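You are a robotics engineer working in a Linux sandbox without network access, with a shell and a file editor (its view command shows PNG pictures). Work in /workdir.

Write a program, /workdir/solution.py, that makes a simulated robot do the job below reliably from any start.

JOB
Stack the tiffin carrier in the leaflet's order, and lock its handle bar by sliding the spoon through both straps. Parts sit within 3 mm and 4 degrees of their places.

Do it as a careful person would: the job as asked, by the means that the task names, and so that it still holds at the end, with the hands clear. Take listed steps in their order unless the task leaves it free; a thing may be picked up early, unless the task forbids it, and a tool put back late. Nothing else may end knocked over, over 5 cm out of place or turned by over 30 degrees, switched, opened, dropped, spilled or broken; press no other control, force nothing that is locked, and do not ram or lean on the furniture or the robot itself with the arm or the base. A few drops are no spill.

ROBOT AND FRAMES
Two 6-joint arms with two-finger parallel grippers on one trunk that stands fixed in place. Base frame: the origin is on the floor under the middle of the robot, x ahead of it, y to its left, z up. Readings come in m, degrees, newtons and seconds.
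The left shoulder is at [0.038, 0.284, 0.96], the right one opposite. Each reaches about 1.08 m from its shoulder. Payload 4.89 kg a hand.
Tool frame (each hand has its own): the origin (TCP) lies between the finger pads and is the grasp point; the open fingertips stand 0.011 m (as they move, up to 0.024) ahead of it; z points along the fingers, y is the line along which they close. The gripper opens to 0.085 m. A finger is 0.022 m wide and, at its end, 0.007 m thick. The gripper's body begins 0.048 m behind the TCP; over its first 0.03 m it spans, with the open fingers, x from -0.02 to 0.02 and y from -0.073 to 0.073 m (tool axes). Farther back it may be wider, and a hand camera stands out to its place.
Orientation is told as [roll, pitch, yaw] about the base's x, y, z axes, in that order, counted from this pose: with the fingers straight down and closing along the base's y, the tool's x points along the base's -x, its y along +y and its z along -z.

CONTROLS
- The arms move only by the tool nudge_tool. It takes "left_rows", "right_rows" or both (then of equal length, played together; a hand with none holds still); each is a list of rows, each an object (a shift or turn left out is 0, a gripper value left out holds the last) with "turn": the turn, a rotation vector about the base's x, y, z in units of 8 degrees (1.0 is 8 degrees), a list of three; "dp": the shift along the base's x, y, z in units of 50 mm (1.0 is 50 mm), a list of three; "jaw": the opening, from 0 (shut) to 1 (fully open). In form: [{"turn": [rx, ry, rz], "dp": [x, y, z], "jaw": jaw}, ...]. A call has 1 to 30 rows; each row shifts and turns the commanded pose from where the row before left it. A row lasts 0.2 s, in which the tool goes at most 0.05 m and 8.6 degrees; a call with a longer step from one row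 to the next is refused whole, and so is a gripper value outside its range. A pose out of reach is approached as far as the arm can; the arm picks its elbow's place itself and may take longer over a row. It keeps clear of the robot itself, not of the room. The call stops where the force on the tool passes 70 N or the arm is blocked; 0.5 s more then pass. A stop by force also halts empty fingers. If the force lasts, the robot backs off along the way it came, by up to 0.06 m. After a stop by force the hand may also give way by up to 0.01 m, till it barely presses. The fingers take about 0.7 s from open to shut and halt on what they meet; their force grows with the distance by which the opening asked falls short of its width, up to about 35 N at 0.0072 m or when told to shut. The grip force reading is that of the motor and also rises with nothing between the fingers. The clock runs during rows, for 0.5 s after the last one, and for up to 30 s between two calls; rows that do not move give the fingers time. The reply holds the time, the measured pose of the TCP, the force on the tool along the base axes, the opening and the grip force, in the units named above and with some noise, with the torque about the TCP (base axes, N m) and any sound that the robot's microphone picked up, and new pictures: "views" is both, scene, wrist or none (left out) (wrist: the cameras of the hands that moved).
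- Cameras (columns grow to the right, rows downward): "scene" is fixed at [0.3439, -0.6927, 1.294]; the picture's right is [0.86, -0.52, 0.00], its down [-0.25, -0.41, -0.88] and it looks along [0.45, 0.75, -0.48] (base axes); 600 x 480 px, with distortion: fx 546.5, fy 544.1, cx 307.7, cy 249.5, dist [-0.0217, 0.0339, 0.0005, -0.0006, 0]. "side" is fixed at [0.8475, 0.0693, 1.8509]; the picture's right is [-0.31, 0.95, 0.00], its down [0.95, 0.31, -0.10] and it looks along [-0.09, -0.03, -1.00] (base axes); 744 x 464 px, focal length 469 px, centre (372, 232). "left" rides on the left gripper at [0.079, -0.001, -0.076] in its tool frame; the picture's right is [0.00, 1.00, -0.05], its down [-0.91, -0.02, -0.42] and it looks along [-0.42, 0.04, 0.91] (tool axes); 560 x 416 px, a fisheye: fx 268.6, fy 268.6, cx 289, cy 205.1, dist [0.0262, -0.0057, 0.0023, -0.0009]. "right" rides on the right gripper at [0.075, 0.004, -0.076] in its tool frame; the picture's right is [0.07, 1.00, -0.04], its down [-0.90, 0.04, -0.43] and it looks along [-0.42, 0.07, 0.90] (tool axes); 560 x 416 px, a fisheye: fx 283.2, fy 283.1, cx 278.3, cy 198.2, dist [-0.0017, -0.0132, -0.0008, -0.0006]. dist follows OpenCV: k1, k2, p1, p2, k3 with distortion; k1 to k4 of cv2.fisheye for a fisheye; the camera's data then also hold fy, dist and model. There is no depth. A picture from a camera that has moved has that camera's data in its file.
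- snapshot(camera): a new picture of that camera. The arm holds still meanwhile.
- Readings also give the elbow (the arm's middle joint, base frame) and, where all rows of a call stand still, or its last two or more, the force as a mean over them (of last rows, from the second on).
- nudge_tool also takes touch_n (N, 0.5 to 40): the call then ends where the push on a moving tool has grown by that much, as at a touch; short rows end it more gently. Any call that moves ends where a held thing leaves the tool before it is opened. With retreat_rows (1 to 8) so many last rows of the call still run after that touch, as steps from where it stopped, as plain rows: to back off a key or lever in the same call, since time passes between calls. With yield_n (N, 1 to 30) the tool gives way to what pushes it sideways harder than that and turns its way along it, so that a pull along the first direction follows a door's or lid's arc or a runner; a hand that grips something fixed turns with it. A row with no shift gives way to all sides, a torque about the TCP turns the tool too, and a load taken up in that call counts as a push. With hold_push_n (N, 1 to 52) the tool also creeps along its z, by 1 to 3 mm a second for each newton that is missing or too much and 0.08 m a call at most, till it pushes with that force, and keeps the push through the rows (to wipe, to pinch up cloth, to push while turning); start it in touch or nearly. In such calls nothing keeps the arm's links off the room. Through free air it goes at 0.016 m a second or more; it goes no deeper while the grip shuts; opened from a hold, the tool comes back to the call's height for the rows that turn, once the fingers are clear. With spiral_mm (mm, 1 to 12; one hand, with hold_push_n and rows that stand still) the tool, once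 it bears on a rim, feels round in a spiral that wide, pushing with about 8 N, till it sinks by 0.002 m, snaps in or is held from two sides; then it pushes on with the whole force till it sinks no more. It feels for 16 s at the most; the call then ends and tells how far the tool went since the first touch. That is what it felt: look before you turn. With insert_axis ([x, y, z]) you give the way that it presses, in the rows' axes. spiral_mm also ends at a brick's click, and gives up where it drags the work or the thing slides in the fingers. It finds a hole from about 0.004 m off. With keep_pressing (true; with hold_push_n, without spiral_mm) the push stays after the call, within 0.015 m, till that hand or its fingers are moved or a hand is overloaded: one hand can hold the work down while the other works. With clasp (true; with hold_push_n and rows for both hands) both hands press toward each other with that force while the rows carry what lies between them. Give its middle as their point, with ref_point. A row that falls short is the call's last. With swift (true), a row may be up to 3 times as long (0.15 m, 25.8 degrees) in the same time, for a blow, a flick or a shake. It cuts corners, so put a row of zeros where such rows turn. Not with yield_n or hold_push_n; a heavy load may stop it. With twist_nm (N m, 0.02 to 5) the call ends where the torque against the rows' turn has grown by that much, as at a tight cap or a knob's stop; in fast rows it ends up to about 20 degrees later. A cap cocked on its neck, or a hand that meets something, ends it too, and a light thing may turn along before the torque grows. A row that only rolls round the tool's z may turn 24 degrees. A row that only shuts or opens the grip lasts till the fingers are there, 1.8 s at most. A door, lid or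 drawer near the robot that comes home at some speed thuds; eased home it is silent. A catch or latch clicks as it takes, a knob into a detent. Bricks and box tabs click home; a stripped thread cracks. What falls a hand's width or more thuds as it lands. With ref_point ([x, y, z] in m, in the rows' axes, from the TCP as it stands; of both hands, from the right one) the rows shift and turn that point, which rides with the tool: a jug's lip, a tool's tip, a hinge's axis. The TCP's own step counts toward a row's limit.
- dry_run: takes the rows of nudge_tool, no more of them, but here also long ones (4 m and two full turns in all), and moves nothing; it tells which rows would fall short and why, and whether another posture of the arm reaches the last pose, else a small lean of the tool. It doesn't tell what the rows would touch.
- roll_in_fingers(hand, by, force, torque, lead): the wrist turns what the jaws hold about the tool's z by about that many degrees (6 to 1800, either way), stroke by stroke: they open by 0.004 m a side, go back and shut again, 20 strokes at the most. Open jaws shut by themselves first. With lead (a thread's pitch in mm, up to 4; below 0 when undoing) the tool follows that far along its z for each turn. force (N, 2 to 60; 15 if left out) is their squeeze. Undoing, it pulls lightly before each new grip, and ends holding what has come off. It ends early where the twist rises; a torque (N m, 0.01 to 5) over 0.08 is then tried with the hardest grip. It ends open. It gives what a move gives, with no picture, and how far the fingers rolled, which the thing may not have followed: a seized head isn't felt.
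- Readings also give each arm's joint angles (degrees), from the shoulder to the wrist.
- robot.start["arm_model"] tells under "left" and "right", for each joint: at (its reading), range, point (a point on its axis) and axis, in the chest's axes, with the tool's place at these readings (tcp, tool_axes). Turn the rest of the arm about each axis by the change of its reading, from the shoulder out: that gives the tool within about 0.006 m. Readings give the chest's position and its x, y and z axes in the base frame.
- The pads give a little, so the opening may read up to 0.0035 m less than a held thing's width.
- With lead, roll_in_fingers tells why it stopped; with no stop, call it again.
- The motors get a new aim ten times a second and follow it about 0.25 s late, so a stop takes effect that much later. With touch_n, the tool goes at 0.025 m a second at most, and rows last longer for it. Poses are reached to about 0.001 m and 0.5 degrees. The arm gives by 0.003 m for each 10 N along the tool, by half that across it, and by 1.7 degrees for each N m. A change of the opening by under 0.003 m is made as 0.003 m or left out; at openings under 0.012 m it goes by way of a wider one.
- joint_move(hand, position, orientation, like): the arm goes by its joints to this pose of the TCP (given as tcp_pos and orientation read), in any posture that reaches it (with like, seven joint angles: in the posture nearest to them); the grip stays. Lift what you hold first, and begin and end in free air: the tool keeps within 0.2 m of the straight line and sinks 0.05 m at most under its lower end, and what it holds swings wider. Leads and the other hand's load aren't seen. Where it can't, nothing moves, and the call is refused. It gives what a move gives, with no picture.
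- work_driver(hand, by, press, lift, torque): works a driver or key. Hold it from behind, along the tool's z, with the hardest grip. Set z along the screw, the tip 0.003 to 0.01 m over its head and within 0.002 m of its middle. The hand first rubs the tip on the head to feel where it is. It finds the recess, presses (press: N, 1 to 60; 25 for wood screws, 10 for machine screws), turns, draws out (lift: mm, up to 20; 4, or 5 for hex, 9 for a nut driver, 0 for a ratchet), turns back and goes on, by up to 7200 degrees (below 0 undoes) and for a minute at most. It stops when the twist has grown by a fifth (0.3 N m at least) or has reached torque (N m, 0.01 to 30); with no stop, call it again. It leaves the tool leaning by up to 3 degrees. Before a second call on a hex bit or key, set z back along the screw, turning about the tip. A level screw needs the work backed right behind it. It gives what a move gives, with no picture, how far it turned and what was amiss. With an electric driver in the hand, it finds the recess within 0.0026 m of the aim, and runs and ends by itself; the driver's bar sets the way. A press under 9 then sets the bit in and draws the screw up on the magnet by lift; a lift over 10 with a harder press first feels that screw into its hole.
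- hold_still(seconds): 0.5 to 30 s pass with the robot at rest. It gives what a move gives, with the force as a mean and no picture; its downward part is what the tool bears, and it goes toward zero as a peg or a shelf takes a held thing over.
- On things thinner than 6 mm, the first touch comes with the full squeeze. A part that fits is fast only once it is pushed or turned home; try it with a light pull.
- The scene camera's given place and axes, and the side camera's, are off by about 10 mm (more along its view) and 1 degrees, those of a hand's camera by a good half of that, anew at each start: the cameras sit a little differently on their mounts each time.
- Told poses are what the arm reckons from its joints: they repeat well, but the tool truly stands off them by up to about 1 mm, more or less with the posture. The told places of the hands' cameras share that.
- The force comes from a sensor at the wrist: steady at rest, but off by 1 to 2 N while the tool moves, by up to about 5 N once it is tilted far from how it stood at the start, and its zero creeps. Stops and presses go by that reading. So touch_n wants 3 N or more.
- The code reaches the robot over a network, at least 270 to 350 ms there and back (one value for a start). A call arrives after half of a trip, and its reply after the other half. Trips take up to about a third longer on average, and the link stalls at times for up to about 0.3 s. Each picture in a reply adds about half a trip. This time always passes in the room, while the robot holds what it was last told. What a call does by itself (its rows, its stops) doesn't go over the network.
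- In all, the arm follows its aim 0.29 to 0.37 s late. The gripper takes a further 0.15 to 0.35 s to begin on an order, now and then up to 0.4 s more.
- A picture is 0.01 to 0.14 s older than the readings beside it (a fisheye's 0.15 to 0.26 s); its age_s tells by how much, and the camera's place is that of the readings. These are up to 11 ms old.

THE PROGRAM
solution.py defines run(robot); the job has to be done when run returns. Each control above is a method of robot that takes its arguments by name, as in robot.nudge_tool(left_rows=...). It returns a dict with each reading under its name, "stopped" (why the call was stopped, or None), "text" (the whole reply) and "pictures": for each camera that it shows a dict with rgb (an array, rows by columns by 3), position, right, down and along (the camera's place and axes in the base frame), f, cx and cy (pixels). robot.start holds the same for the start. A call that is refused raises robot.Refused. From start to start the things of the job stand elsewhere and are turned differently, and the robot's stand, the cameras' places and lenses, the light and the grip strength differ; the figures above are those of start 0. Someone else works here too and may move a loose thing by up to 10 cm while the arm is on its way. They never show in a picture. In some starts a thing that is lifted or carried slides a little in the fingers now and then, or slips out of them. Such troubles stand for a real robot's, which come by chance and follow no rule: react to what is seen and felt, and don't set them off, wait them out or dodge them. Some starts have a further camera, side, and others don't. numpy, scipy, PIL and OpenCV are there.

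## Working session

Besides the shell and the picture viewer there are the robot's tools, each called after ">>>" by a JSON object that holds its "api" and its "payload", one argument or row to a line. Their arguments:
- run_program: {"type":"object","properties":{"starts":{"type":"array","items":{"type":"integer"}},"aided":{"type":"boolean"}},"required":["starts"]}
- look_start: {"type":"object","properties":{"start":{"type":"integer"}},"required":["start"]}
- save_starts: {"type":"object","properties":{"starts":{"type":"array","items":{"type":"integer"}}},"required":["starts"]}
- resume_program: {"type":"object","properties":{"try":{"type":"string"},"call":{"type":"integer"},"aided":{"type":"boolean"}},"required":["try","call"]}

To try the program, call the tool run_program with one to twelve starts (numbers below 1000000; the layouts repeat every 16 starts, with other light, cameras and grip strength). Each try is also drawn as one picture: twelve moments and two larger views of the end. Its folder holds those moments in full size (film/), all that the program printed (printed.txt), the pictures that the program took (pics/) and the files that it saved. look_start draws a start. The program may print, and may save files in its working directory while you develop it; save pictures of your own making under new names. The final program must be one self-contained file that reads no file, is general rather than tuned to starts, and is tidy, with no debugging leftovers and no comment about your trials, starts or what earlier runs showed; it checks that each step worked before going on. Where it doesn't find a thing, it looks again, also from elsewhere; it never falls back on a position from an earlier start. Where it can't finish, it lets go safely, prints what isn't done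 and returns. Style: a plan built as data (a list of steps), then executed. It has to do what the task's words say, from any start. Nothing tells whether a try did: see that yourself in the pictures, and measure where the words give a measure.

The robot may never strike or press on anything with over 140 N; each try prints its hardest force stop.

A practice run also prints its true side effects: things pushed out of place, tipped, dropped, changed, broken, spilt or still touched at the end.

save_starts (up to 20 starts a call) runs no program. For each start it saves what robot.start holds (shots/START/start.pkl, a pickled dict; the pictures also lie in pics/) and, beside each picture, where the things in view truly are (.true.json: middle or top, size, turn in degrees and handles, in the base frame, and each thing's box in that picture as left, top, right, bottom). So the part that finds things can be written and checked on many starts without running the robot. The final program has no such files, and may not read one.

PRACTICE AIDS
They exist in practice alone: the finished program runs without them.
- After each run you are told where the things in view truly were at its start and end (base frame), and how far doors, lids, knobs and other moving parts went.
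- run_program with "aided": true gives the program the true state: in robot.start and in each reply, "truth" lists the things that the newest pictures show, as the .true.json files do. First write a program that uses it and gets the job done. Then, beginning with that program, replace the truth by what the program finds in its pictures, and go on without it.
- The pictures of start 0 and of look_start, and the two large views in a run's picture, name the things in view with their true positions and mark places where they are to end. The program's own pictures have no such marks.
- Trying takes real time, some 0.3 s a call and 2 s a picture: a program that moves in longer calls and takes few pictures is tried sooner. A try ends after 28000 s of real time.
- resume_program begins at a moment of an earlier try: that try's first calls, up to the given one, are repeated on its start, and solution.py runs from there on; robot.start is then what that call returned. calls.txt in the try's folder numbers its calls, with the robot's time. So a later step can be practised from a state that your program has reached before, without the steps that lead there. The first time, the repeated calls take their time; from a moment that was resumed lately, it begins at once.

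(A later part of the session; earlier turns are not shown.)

>>> {"api": "run_program", "payload": {
  "starts": [2000,2001,2002,2003,2004,2005,2006,2007,2008,2009,2010,2013]
}}

```text
start 2000: the program ran to its end; ended at 1059 s after 442 calls; force stops 1, the hardest at 96 N; side effects: tier curd rice on the floor; picture: runs/035_start2000/film.png
truly, at the start (base frame, m): tiffin carrier frame middle [0.748, 0.074, 0.842], turned 179.0 degrees; tomato rice tier middle [0.641, 0.178, 0.766], turned -81.0 degrees; divider plate middle [0.877, 0.23, 0.75], turned -90.0 degrees; lemon rice tier middle [0.741, -0.207, 0.766], turned -96.0 degrees; divider plate middle [0.844, 0.38, 0.75], turned -149.0 degrees; green beans tier middle [0.673, -0.095, 0.766], turned -20.0 degrees; divider plate middle [0.887, 0.057, 0.75], turned 178.0 degrees; curd rice tier middle [0.628, 0.368, 0.766], turned 33.0 degrees; tiffin carrier lid middle [0.913, -0.072, 0.756], turned 101.0 degrees; handle bar middle [0.726, 0.354, 0.762], turned 93.0 degrees; locking spoon middle [0.857, -0.336, 0.767], turned -153.0 degrees; wooden spoon rest middle [0.864, -0.335, 0.755], turned -171.0 degrees
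truly, at the end (base frame, m): tiffin carrier frame middle [0.749, 0.05, 0.842], turned -90.0 degrees; tomato rice tier middle [0.75, 0.049, 0.769], turned -142.0 degrees; divider plate middle [0.749, 0.049, 0.825], turned -120.0 degrees; lemon rice tier middle [0.75, 0.049, 0.807], turned -5.0 degrees; divider plate middle [0.75, 0.049, 0.862], turned 152.0 degrees; green beans tier middle [0.75, 0.05, 0.844], turned 38.0 degrees; divider plate middle [0.749, 0.05, 0.788], turned 163.0 degrees; curd rice tier middle [0.672, 0.162, 0.026], turned -102.0 degrees; tiffin carrier lid middle [0.913, -0.072, 0.756], turned 101.0 degrees; handle bar middle [0.726, 0.354, 0.762], turned 93.0 degrees; locking spoon middle [0.857, -0.336, 0.767], turned -153.0 degrees
Could not stack the first tier: the left arm stopped short.
Could not stack the second tier: the tier slipped out of the fingers.
Could not stack the fourth tier: the tier slipped out of the fingers.
Could not stack the fourth tier: the tier is not in its seat.
Could not stack the fourth tier: the tier is not in its seat.
Could not stack the fourth tier: the tier is not in its seat.
Could not stack the fourth tier: the tier is not in its seat.
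Could not stack the fourth tier: the tier is not in its seat.
Not done: stack the fourth tier; put on the lid; put the handle bar over the straps; slide the spoon through both straps; push the spoon home.

start 2001: the program ran to its end; ended at 816 s after 362 calls; force stops 0; side effects: none; picture: runs/035_start2001/film.png
truly, at the start (base frame, m): tiffin carrier frame middle [0.821, 0.096, 0.847], turned -94.0 degrees; tomato rice tier middle [0.702, -0.045, 0.77], turned 3.0 degrees; divider plate middle [0.849, 0.237, 0.753], turned -101.0 degrees; lemon rice tier middle [0.664, 0.314, 0.77], turned -165.0 degrees; divider plate middle [0.89, 0.359, 0.753], turned -164.0 degrees; green beans tier middle [0.664, 0.086, 0.77], turned -130.0 degrees; divider plate middle [0.839, -0.051, 0.753], turned -12.0 degrees; curd rice tier middle [0.634, -0.214, 0.77], turned 42.0 degrees; tiffin carrier lid middle [0.837, -0.198, 0.76], turned -91.0 degrees; handle bar middle [0.847, 0.509, 0.765], turned 171.0 degrees; locking spoon middle [0.819, -0.322, 0.772], turned 157.0 degrees
truly, at the end (base frame, m): tiffin carrier frame middle [0.761, 0.051, 0.847], turned -90.0 degrees; tomato rice tier middle [0.761, 0.052, 0.773], turned 48.0 degrees; divider plate middle [0.761, 0.051, 0.829], turned -131.0 degrees; lemon rice tier middle [0.762, 0.051, 0.811], turned 118.0 degrees; divider plate middle [0.761, 0.051, 0.867], turned 137.0 degrees; green beans tier middle [0.761, 0.052, 0.848], turned 171.0 degrees; divider plate middle [0.761, 0.051, 0.792], turned 18.0 degrees; curd rice tier middle [0.762, 0.052, 0.886], turned 88.0 degrees; tiffin carrier lid middle [0.762, 0.051, 0.913], turned -30.0 degrees; handle bar middle [0.762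, 0.051, 0.943], turned 90.0 degrees; locking spoon middle [0.761, 0.036, 0.93], turned -89.0 degrees
Could not slide the spoon through both straps: the spoon slipped out of the fingers.
The tiffin carrier is stacked and locked.

start 2002: the program ran to its end; ended at 689 s after 308 calls; force stops 0; side effects: none; picture: runs/035_start2002/film.png
truly, at the start (base frame, m): tiffin carrier frame middle [0.85, 0.128, 0.839], turned 164.0 degrees; tomato rice tier middle [0.706, -0.027, 0.762], turned 14.0 degrees; divider plate middle [0.828, 0.265, 0.745], turned -161.0 degrees; lemon rice tier middle [0.639, 0.339, 0.762], turned -111.0 degrees; divider plate middle [0.815, 0.38, 0.745], turned -70.0 degrees; green beans tier middle [0.649, 0.164, 0.762], turned 25.0 degrees; divider plate middle [0.877, -0.063, 0.745], turned 179.0 degrees; curd rice tier middle [0.671, -0.165, 0.762], turned 90.0 degrees; tiffin carrier lid middle [0.929, -0.164, 0.752], turned 161.0 degrees; handle bar middle [0.748, 0.465, 0.757], turned -156.0 degrees; locking spoon middle [0.9, -0.31, 0.762], turned -151.0 degrees
truly, at the end (base frame, m): tiffin carrier frame middle [0.75, 0.083, 0.839], turned 90.0 degrees; tomato rice tier middle [0.75, 0.083, 0.765], turned 44.0 degrees; divider plate middle [0.751, 0.082, 0.822], turned -178.0 degrees; lemon rice tier middle [0.751, 0.083, 0.803], turned 174.0 degrees; divider plate middle [0.751, 0.082, 0.859], turned -130.0 degrees; green beans tier middle [0.75, 0.082, 0.841], turned -35.0 degrees; divider plate middle [0.75, 0.083, 0.784], turned -121.0 degrees; curd rice tier middle [0.751, 0.083, 0.879], turned 135.0 degrees; tiffin carrier lid middle [0.75, 0.083, 0.906], turned -139.0 degrees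; handle bar middle [0.751, 0.082, 0.935], turned 90.0 degrees; locking spoon middle [0.751, 0.067, 0.922], turned -91.0 degrees
The tiffin carrier is stacked and locked.

start 2003: the program ran to its end; ended at 761 s after 342 calls; force stops 0; side effects: none; picture: runs/035_start2003/film.png
truly, at the start (base frame, m): tiffin carrier frame middle [0.717, 0.094, 0.843], turned -90.0 degrees; tomato rice tier middle [0.743, 0.423, 0.767], turned -148.0 degrees; divider plate middle [0.885, 0.267, 0.75], turned 17.0 degrees; lemon rice tier middle [0.733, -0.126, 0.767], turned 172.0 degrees; divider plate middle [0.915, 0.385, 0.75], turned -86.0 degrees; green beans tier middle [0.695, 0.298, 0.767], turned 107.0 degrees; divider plate middle [0.887, -0.101, 0.75], turned -86.0 degrees; curd rice tier middle [0.878, 0.069, 0.767], turned 168.0 degrees; tiffin carrier lid middle [0.971, -0.228, 0.757], turned -99.0 degrees; handle bar middle [1.022, 0.508, 0.762], turned -60.0 degrees; locking spoon middle [0.812, -0.333, 0.767], turned 150.0 degrees
truly, at the end (base frame, m): tiffin carrier frame middle [0.75, 0.07, 0.843], turned -90.0 degrees; tomato rice tier middle [0.75, 0.07, 0.77], turned 108.0 degrees; divider plate middle [0.75, 0.07, 0.826], turned -14.0 degrees; lemon rice tier middle [0.75, 0.07, 0.807], turned -127.0 degrees; divider plate middle [0.75, 0.07, 0.864], turned -146.0 degrees; green beans tier middle [0.751, 0.07, 0.845], turned 34.0 degrees; divider plate middle [0.749, 0.071, 0.788], turned -55.0 degrees; curd rice tier middle [0.751, 0.071, 0.883], turned 109.0 degrees; tiffin carrier lid middle [0.75, 0.071, 0.911], turned -38.0 degrees; handle bar middle [0.75, 0.07, 0.94], turned -89.0 degrees; locking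 spoon middle [0.75, 0.056, 0.926], turned -89.0 degrees
Could not stand the frame within reach: the frame is not where it was.
The tiffin carrier is stacked and locked.

start 2004: the program ran to its end; ended at 907 s after 402 calls; force stops 0; side effects: none; picture: runs/035_start2004/film.png
truly, at the start (base frame, m): tiffin carrier frame middle [0.826, 0.041, 0.835], turned -104.0 degrees; tomato rice tier middle [0.751, -0.18, 0.759], turned -119.0 degrees; divider plate middle [0.882, 0.214, 0.743], turned 27.0 degrees; lemon rice tier middle [0.706, 0.317, 0.759], turned 80.0 degrees; divider plate middle [0.815, 0.352, 0.743], turned 9.0 degrees; green beans tier middle [0.754, 0.22, 0.759], turned -98.0 degrees; divider plate middle [0.93, -0.107, 0.743], turned -74.0 degrees; curd rice tier middle [0.721, -0.005, 0.759], turned -98.0 degrees; tiffin carrier lid middle [0.897, -0.23, 0.749], turned -85.0 degrees; handle bar middle [0.694, 0.439, 0.755], turned -1.0 degrees; locking spoon middle [0.81, -0.338, 0.759], turned -177.0 degrees
truly, at the end (base frame, m): tiffin carrier frame middle [0.721, 0.112, 0.835], turned -90.0 degrees; tomato rice tier middle [0.722, 0.111, 0.762], turned -43.0 degrees; divider plate middle [0.722, 0.11, 0.781], turned -2.0 degrees; lemon rice tier middle [0.722, 0.111, 0.8], turned 21.0 degrees; divider plate middle [0.721, 0.112, 0.818], turned -36.0 degrees; green beans tier middle [0.722, 0.112, 0.837], turned -171.0 degrees; divider plate middle [0.722, 0.113, 0.856], turned -30.0 degrees; curd rice tier middle [0.722, 0.112, 0.875], turned -138.0 degrees; tiffin carrier lid middle [0.722, 0.113, 0.902], turned -25.0 degrees; handle bar middle [0.722, 0.112, 0.931], turned -90.0 degrees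; locking spoon middle [0.721, 0.097, 0.918], turned -89.0 degrees
Could not stack the fourth tier: the tier slipped out of the fingers.
Could not slide the spoon through both straps: the spoon slipped out of the fingers.
The tiffin carrier is stacked and locked.

start 2005: the program ran to its end; ended at 704 s after 314 calls; force stops 0; side effects: none; picture: runs/035_start2005/film.png
truly, at the start (base frame, m): tiffin carrier frame middle [0.91, 0.048, 0.834], turned 166.0 degrees; tomato rice tier middle [0.661, -0.235, 0.755], turned -93.0 degrees; divider plate middle [0.879, 0.235, 0.737], turned -92.0 degrees; lemon rice tier middle [0.691, -0.12, 0.755], turned -75.0 degrees; divider plate middle [0.798, 0.404, 0.737], turned -93.0 degrees; green beans tier middle [0.716, 0.227, 0.755], turned 46.0 degrees; divider plate middle [0.894, -0.107, 0.737], turned -102.0 degrees; curd rice tier middle [0.766, 0.092, 0.755], turned 43.0 degrees; tiffin carrier lid middle [0.915, -0.273, 0.744], turned -104.0 degrees; handle bar middle [0.912, 0.553, 0.75], turned 138.0 degrees; locking spoon middle [0.792, -0.387, 0.756], turned -161.0 degrees
truly, at the end (base frame, m): tiffin carrier frame middle [0.779, -0.028, 0.834], turned 89.0 degrees; tomato rice tier middle [0.78, -0.029, 0.758], turned -50.0 degrees; divider plate middle [0.78, -0.029, 0.816], turned -123.0 degrees; lemon rice tier middle [0.779, -0.03, 0.797], turned -16.0 degrees; divider plate middle [0.78, -0.03, 0.855], turned -153.0 degrees; green beans tier middle [0.78, -0.029, 0.836], turned -30.0 degrees; divider plate middle [0.779, -0.029, 0.777], turned -72.0 degrees; curd rice tier middle [0.78, -0.029, 0.875], turned 58.0 degrees; tiffin carrier lid middle [0.779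, -0.029, 0.903], turned -44.0 degrees; handle bar middle [0.78, -0.029, 0.934], turned 90.0 degrees; locking spoon middle [0.78, -0.046, 0.92], turned -89.0 degrees
The tiffin carrier is stacked and locked.

start 2006: the program ran to its end; ended at 863 s after 363 calls; force stops 0; side effects: none; picture: runs/035_start2006/film.png
truly, at the start (base frame, m): tiffin carrier frame middle [0.915, 0.117, 0.842], turned 174.0 degrees; tomato rice tier middle [0.805, -0.029, 0.765], turned -135.0 degrees; divider plate middle [0.721, 0.289, 0.748], turned -86.0 degrees; lemon rice tier middle [0.661, 0.113, 0.765], turned 87.0 degrees; divider plate middle [0.89, 0.346, 0.748], turned -122.0 degrees; green beans tier middle [0.821, -0.428, 0.765], turned 48.0 degrees; divider plate middle [0.927, -0.082, 0.748], turned -107.0 degrees; curd rice tier middle [0.651, 0.469, 0.765], turned -22.0 degrees; tiffin carrier lid middle [0.907, -0.199, 0.755], turned 118.0 degrees; handle bar middle [0.883, 0.463, 0.76], turned -2.0 degrees; locking spoon middle [0.725, -0.246, 0.764], turned -148.0 degrees; wooden spoon rest middle [0.732, -0.243, 0.753], turned -166.0 degrees
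truly, at the end (base frame, m): tiffin carrier frame middle [0.71, -0.086, 0.842], turned 90.0 degrees; tomato rice tier middle [0.709, -0.087, 0.768], turned -31.0 degrees; divider plate middle [0.71, -0.087, 0.824], turned -116.0 degrees; lemon rice tier middle [0.71, -0.086, 0.806], turned 28.0 degrees; divider plate middle [0.71, -0.086, 0.862], turned 178.0 degrees; green beans tier middle [0.71, -0.086, 0.843], turned 135.0 degrees; divider plate middle [0.71, -0.086, 0.787], turned -31.0 degrees; curd rice tier middle [0.711, -0.086, 0.881], turned -95.0 degrees; tiffin carrier lid middle [0.71, -0.086, 0.908], turned 179.0 degrees; handle bar middle [0.71, -0.087, 0.938], turned -90.0 degrees; locking spoon middle [0.709, -0.101, 0.925], turned -91.0 degrees; wooden spoon rest middle [0.734, -0.247, 0.753], turned -166.0 degrees
Could not stack the third divider plate: the divider plate does not lie in the fingers as it should.
The tiffin carrier is stacked and locked.

start 2007: the program ran to its end; ended at 883 s after 378 calls; force stops 0; side effects: none; picture: runs/035_start2007/film.png
truly, at the start (base frame, m): tiffin carrier frame middle [0.724, -0.031, 0.846], turned 99.0 degrees; tomato rice tier middle [0.728, 0.124, 0.767], turned -17.0 degrees; divider plate middle [0.858, 0.047, 0.75], turned 98.0 degrees; lemon rice tier middle [0.691, 0.31, 0.767], turned -108.0 degrees; divider plate middle [0.899, 0.225, 0.75], turned 42.0 degrees; green beans tier middle [0.667, -0.276, 0.767], turned 103.0 degrees; divider plate middle [0.89, -0.076, 0.75], turned -37.0 degrees; curd rice tier middle [0.758, -0.18, 0.767], turned 0.0 degrees; tiffin carrier lid middle [0.925, -0.204, 0.757], turned 11.0 degrees; handle bar middle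 [0.769, 0.44, 0.762], turned -80.0 degrees; locking spoon middle [0.73, -0.396, 0.766], turned -162.0 degrees; wooden spoon rest middle [0.732, -0.395, 0.755], turned -162.0 degrees
truly, at the end (base frame, m): tiffin carrier frame middle [0.725, -0.03, 0.846], turned 99.0 degrees; tomato rice tier middle [0.725, -0.029, 0.77], turned -26.0 degrees; divider plate middle [0.726, -0.03, 0.789], turned 89.0 degrees; lemon rice tier middle [0.726, -0.029, 0.809], turned -174.0 degrees; divider plate middle [0.725, -0.03, 0.867], turned 6.0 degrees; green beans tier middle [0.725, -0.03, 0.848], turned -173.0 degrees; divider plate middle [0.726, -0.029, 0.828], turned -14.0 degrees; curd rice tier middle [0.725, -0.03, 0.886], turned 82.0 degrees; tiffin carrier lid middle [0.726, -0.029, 0.915], turned 81.0 degrees; handle bar middle [0.726, -0.03, 0.945], turned -81.0 degrees; locking spoon middle [0.728, -0.045, 0.931], turned -81.0 degrees; wooden spoon rest middle [0.732, -0.395, 0.755], turned -162.0 degrees
Could not put the handle bar over the straps: the handle bar slipped out of the fingers.
Could not put the handle bar over the straps: the handle bar slipped out of the fingers.
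The tiffin carrier is stacked and locked.

start 2008: the program ran to its end; ended at 736 s after 311 calls; force stops 0; side effects: none; picture: runs/035_start2008/film.png
truly, at the start (base frame, m): tiffin carrier frame middle [0.803, 0.132, 0.85], turned -100.0 degrees; tomato rice tier middle [0.699, -0.191, 0.772], turned -144.0 degrees; divider plate middle [0.934, 0.306, 0.755], turned 18.0 degrees; lemon rice tier middle [0.942, 0.104, 0.772], turned 2.0 degrees; divider plate middle [0.952, 0.448, 0.755], turned -72.0 degrees; green beans tier middle [0.69, 0.031, 0.772], turned 156.0 degrees; divider plate middle [0.822, -0.048, 0.755], turned 80.0 degrees; curd rice tier middle [0.771, 0.273, 0.772], turned -106.0 degrees; tiffin carrier lid middle [0.982, -0.157, 0.762], turned 169.0 degrees; handle bar middle [0.748, 0.423, 0.767], turned 39.0 degrees; locking spoon middle [0.882, -0.31, 0.773], turned -175.0 degrees
truly, at the end (base frame, m): tiffin carrier frame middle [0.749, 0.07, 0.85], turned -90.0 degrees; tomato rice tier middle [0.749, 0.07, 0.775], turned -101.0 degrees; divider plate middle [0.749, 0.07, 0.833], turned -29.0 degrees; lemon rice tier middle [0.75, 0.07, 0.814], turned 1.0 degrees; divider plate middle [0.749, 0.07, 0.871], turned -132.0 degrees; green beans tier middle [0.748, 0.07, 0.852], turned 170.0 degrees; divider plate middle [0.749, 0.071, 0.794], turned 111.0 degrees; curd rice tier middle [0.75, 0.07, 0.89], turned -166.0 degrees; tiffin carrier lid middle [0.749, 0.071, 0.918], turned -117.0 degrees; handle bar middle [0.75, 0.07, 0.948], turned -90.0 degrees; locking spoon middle [0.75, 0.056, 0.935], turned -90.0 degrees
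The tiffin carrier is stacked and locked.

start 2009: the program ran to its end; ended at 772 s after 336 calls; force stops 0; side effects: none; picture: runs/035_start2009/film.png
truly, at the start (base frame, m): tiffin carrier frame middle [0.829, 0.059, 0.839], turned 53.0 degrees; tomato rice tier middle [0.696, 0.341, 0.763], turned 46.0 degrees; divider plate middle [0.857, 0.248, 0.747], turned -111.0 degrees; lemon rice tier middle [0.683, 0.039, 0.763], turned -68.0 degrees; divider plate middle [0.86, 0.434, 0.747], turned 44.0 degrees; green beans tier middle [0.681, 0.165, 0.763], turned -155.0 degrees; divider plate middle [0.849, -0.106, 0.747], turned 9.0 degrees; curd rice tier middle [0.704, -0.152, 0.763], turned 26.0 degrees; tiffin carrier lid middle [0.91, -0.238, 0.753], turned -70.0 degrees; handle bar middle [0.707, 0.449, 0.759], turned 30.0 degrees; locking spoon middle [0.9, -0.337, 0.764], turned -158.0 degrees
truly, at the end (base frame, m): tiffin carrier frame middle [0.79, 0.009, 0.839], turned 90.0 degrees; tomato rice tier middle [0.79, 0.009, 0.766], turned -13.0 degrees; divider plate middle [0.79, 0.009, 0.822], turned -140.0 degrees; lemon rice tier middle [0.79, 0.01, 0.803], turned -9.0 degrees; divider plate middle [0.79, 0.009, 0.859], turned -17.0 degrees; green beans tier middle [0.79, 0.008, 0.841], turned 145.0 degrees; divider plate middle [0.79, 0.01, 0.785], turned 54.0 degrees; curd rice tier middle [0.79, 0.01, 0.878], turned 74.0 degrees; tiffin carrier lid middle [0.79, 0.01, 0.905], turned -10.0 degrees; handle bar middle [0.791, 0.01, 0.934], turned -90.0 degrees; locking spoon middle [0.79, -0.005, 0.921], turned -91.0 degrees
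Could not stack the second tier: the tier is not where it was.
The tiffin carrier is stacked and locked.

start 2010: the program ran to its end; ended at 688 s after 304 calls; force stops 0; side effects: none; picture: runs/035_start2010/film.png
truly, at the start (base frame, m): tiffin carrier frame middle [0.911, 0.044, 0.846], turned -146.0 degrees; tomato rice tier middle [0.699, -0.073, 0.767], turned 4.0 degrees; divider plate middle [0.857, 0.223, 0.749], turned -80.0 degrees; lemon rice tier middle [0.652, 0.253, 0.767], turned 176.0 degrees; divider plate middle [0.877, 0.415, 0.749], turned 175.0 degrees; green beans tier middle [0.684, 0.114, 0.767], turned -171.0 degrees; divider plate middle [0.853, -0.129, 0.749], turned -126.0 degrees; curd rice tier middle [0.685, -0.224, 0.767], turned -87.0 degrees; tiffin carrier lid middle [0.817, -0.279, 0.756], turned 84.0 degrees; handle bar middle [0.757, 0.498, 0.762], turned 91.0 degrees; locking spoon middle [0.885, -0.363, 0.767], turned -172.0 degrees; wooden spoon rest middle [0.887, -0.362, 0.755], turned -172.0 degrees
truly, at the end (base frame, m): tiffin carrier frame middle [0.792, 0.009, 0.846], turned -90.0 degrees; tomato rice tier middle [0.792, 0.01, 0.77], turned 63.0 degrees; divider plate middle [0.791, 0.009, 0.828], turned -113.0 degrees; lemon rice tier middle [0.792, 0.008, 0.809], turned 100.0 degrees; divider plate middle [0.792, 0.009, 0.867], turned 115.0 degrees; green beans tier middle [0.792, 0.009, 0.848], turned 128.0 degrees; divider plate middle [0.792, 0.009, 0.789], turned -96.0 degrees; curd rice tier middle [0.792, 0.01, 0.887], turned -27.0 degrees; tiffin carrier lid middle [0.792, 0.01, 0.915], turned 144.0 degrees; handle bar middle [0.792, 0.009, 0.945], turned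 -90.0 degrees; locking spoon middle [0.792, -0.006, 0.932], turned -90.0 degrees
The tiffin carrier is stacked and locked.

start 2013: the program ran to its end; ended at 864 s after 380 calls; force stops 0; side effects: none; picture: runs/035_start2013/film.png
truly, at the start (base frame, m): tiffin carrier frame middle [0.754, 0.057, 0.837], turned -17.0 degrees; tomato rice tier middle [0.751, 0.405, 0.762], turned 166.0 degrees; divider plate middle [0.92, 0.17, 0.746], turned 133.0 degrees; lemon rice tier middle [0.803, -0.093, 0.762], turned 121.0 degrees; divider plate middle [0.937, 0.441, 0.746], turned 7.0 degrees; green beans tier middle [0.715, 0.235, 0.762], turned -72.0 degrees; divider plate middle [0.953, -0.075, 0.746], turned 149.0 degrees; curd rice tier middle [0.801, -0.224, 0.762], turned 143.0 degrees; tiffin carrier lid middle [0.917, -0.247, 0.752], turned -60.0 degrees; handle bar middle [0.813, 0.535, 0.757], turned 17.0 degrees; locking spoon middle [0.908, -0.338, 0.764], turned 92.0 degrees; wooden spoon rest middle [0.936, -0.334, 0.752], turned 173.0 degrees
truly, at the end (base frame, m): tiffin carrier frame middle [0.769, 0.042, 0.837], turned -91.0 degrees; tomato rice tier middle [0.769, 0.042, 0.765], turned 76.0 degrees; divider plate middle [0.769, 0.042, 0.783], turned 101.0 degrees; lemon rice tier middle [0.77, 0.043, 0.802], turned 104.0 degrees; divider plate middle [0.768, 0.042, 0.856], turned -58.0 degrees; green beans tier middle [0.769, 0.042, 0.838], turned -147.0 degrees; divider plate middle [0.77, 0.043, 0.82], turned 176.0 degrees; curd rice tier middle [0.769, 0.042, 0.875], turned -161.0 degrees; tiffin carrier lid middle [0.769, 0.043, 0.902], turned -31.0 degrees; handle bar middle [0.769, 0.043, 0.93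], turned -91.0 degrees; locking spoon middle [0.769, 0.028, 0.918], turned -93.0 degrees
Could not stack the third divider plate: the divider plate does not lie in the fingers as it should.
The tiffin carrier is stacked and locked.
```

```bash
cd /workdir && cat src/*.py | diff - solution.py && echo same; wc -l src/*.py; ls runs | tail -20; ls runs/035_start2000; cat runs/035_start2000/printed.txt; head -60 runs/035_start2000/calls.txt | cut -c1-250
```

```text
same
  159 src/a_geom.py
  108 src/b_view.py
  149 src/c_fit.py
  164 src/d_arm.py
  126 src/e_parts.py
   51 src/f_chart.py
  219 src/g_scene.py
   66 src/h_leaflet.py
  168 src/i_planner.py
  600 src/j_job.py
 1810 total
033_start284
033_start291
033_start294
033_start298
033_start301
034_start284
034_start294
034_start311
035_start2000
035_start2001
035_start2002
035_start2003
035_start2004
035_start2005
035_start2006
035_start2007
035_start2008
035_start2009
035_start2010
035_start2013
calls.txt
film
film.png
pics
printed.txt
solution.py
Could not stack the first tier: the left arm stopped short.
Could not stack the second tier: the tier slipped out of the fingers.
Could not stack the fourth tier: the tier slipped out of the fingers.
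Could not stack the fourth tier: the tier is not in its seat.
Could not stack the fourth tier: the tier is not in its seat.
Could not stack the fourth tier: the tier is not in its seat.
Could not stack the fourth tier: the tier is not in its seat.
Could not stack the fourth tier: the tier is not in its seat.
Not done: stack the fourth tier; put on the lid; put the handle bar over the straps; slide the spoon through both straps; push the spoon home.
1 0.2 s snapshot
2 0.7 s snapshot
3 2.7 s nudge_tool
4 5.3 s nudge_tool
5 7.5 s nudge_tool
6 7.8 s snapshot
7 11.2 s nudge_tool
8 11.5 s snapshot
9 15.4 s nudge_tool
10 15.8 s snapshot
11 19.7 s nudge_tool
12 20.1 s snapshot
13 25.2 s nudge_tool
14 25.6 s snapshot
15 29.5 s nudge_tool
16 29.9 s snapshot
17 33.4 s nudge_tool
18 35.6 s nudge_tool
19 35.9 s snapshot
20 39.5 s nudge_tool
21 39.8 s snapshot
22 43.7 s nudge_tool
23 44.1 s snapshot
24 48.0 s nudge_tool
25 48.4 s snapshot
26 53.5 s nudge_tool
27 53.8 s snapshot
28 57.8 s nudge_tool
29 58.1 s snapshot
30 61.7 s nudge_tool
31 73.7 s nudge_tool
32 74.1 s snapshot
33 80.2 s nudge_tool
34 80.5 s snapshot
35 86.8 s nudge_tool
36 91.2 s nudge_tool
37 91.5 s snapshot
38 97.1 s nudge_tool
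39 97.4 s snapshot
40 102.5 s nudge_tool
41 107.0 s nudge_tool
42 107.3 s snapshot
43 108.9 s nudge_tool
44 112.9 s nudge_tool
45 114.7 s nudge_tool
46 116.3 s nudge_tool
47 121.2 s nudge_tool
48 123.6 s nudge_tool
49 125.4 s nudge_tool
50 127.4 s nudge_tool
51 127.7 s snapshot
52 130.1 s nudge_tool
53 130.5 s snapshot
54 134.3 s nudge_tool
55 137.2 s nudge_tool
56 139.4 s nudge_tool
57 139.8 s snapshot
58 143.3 s nudge_tool
59 143.7 s snapshot
60 147.6 s nudge_tool
```

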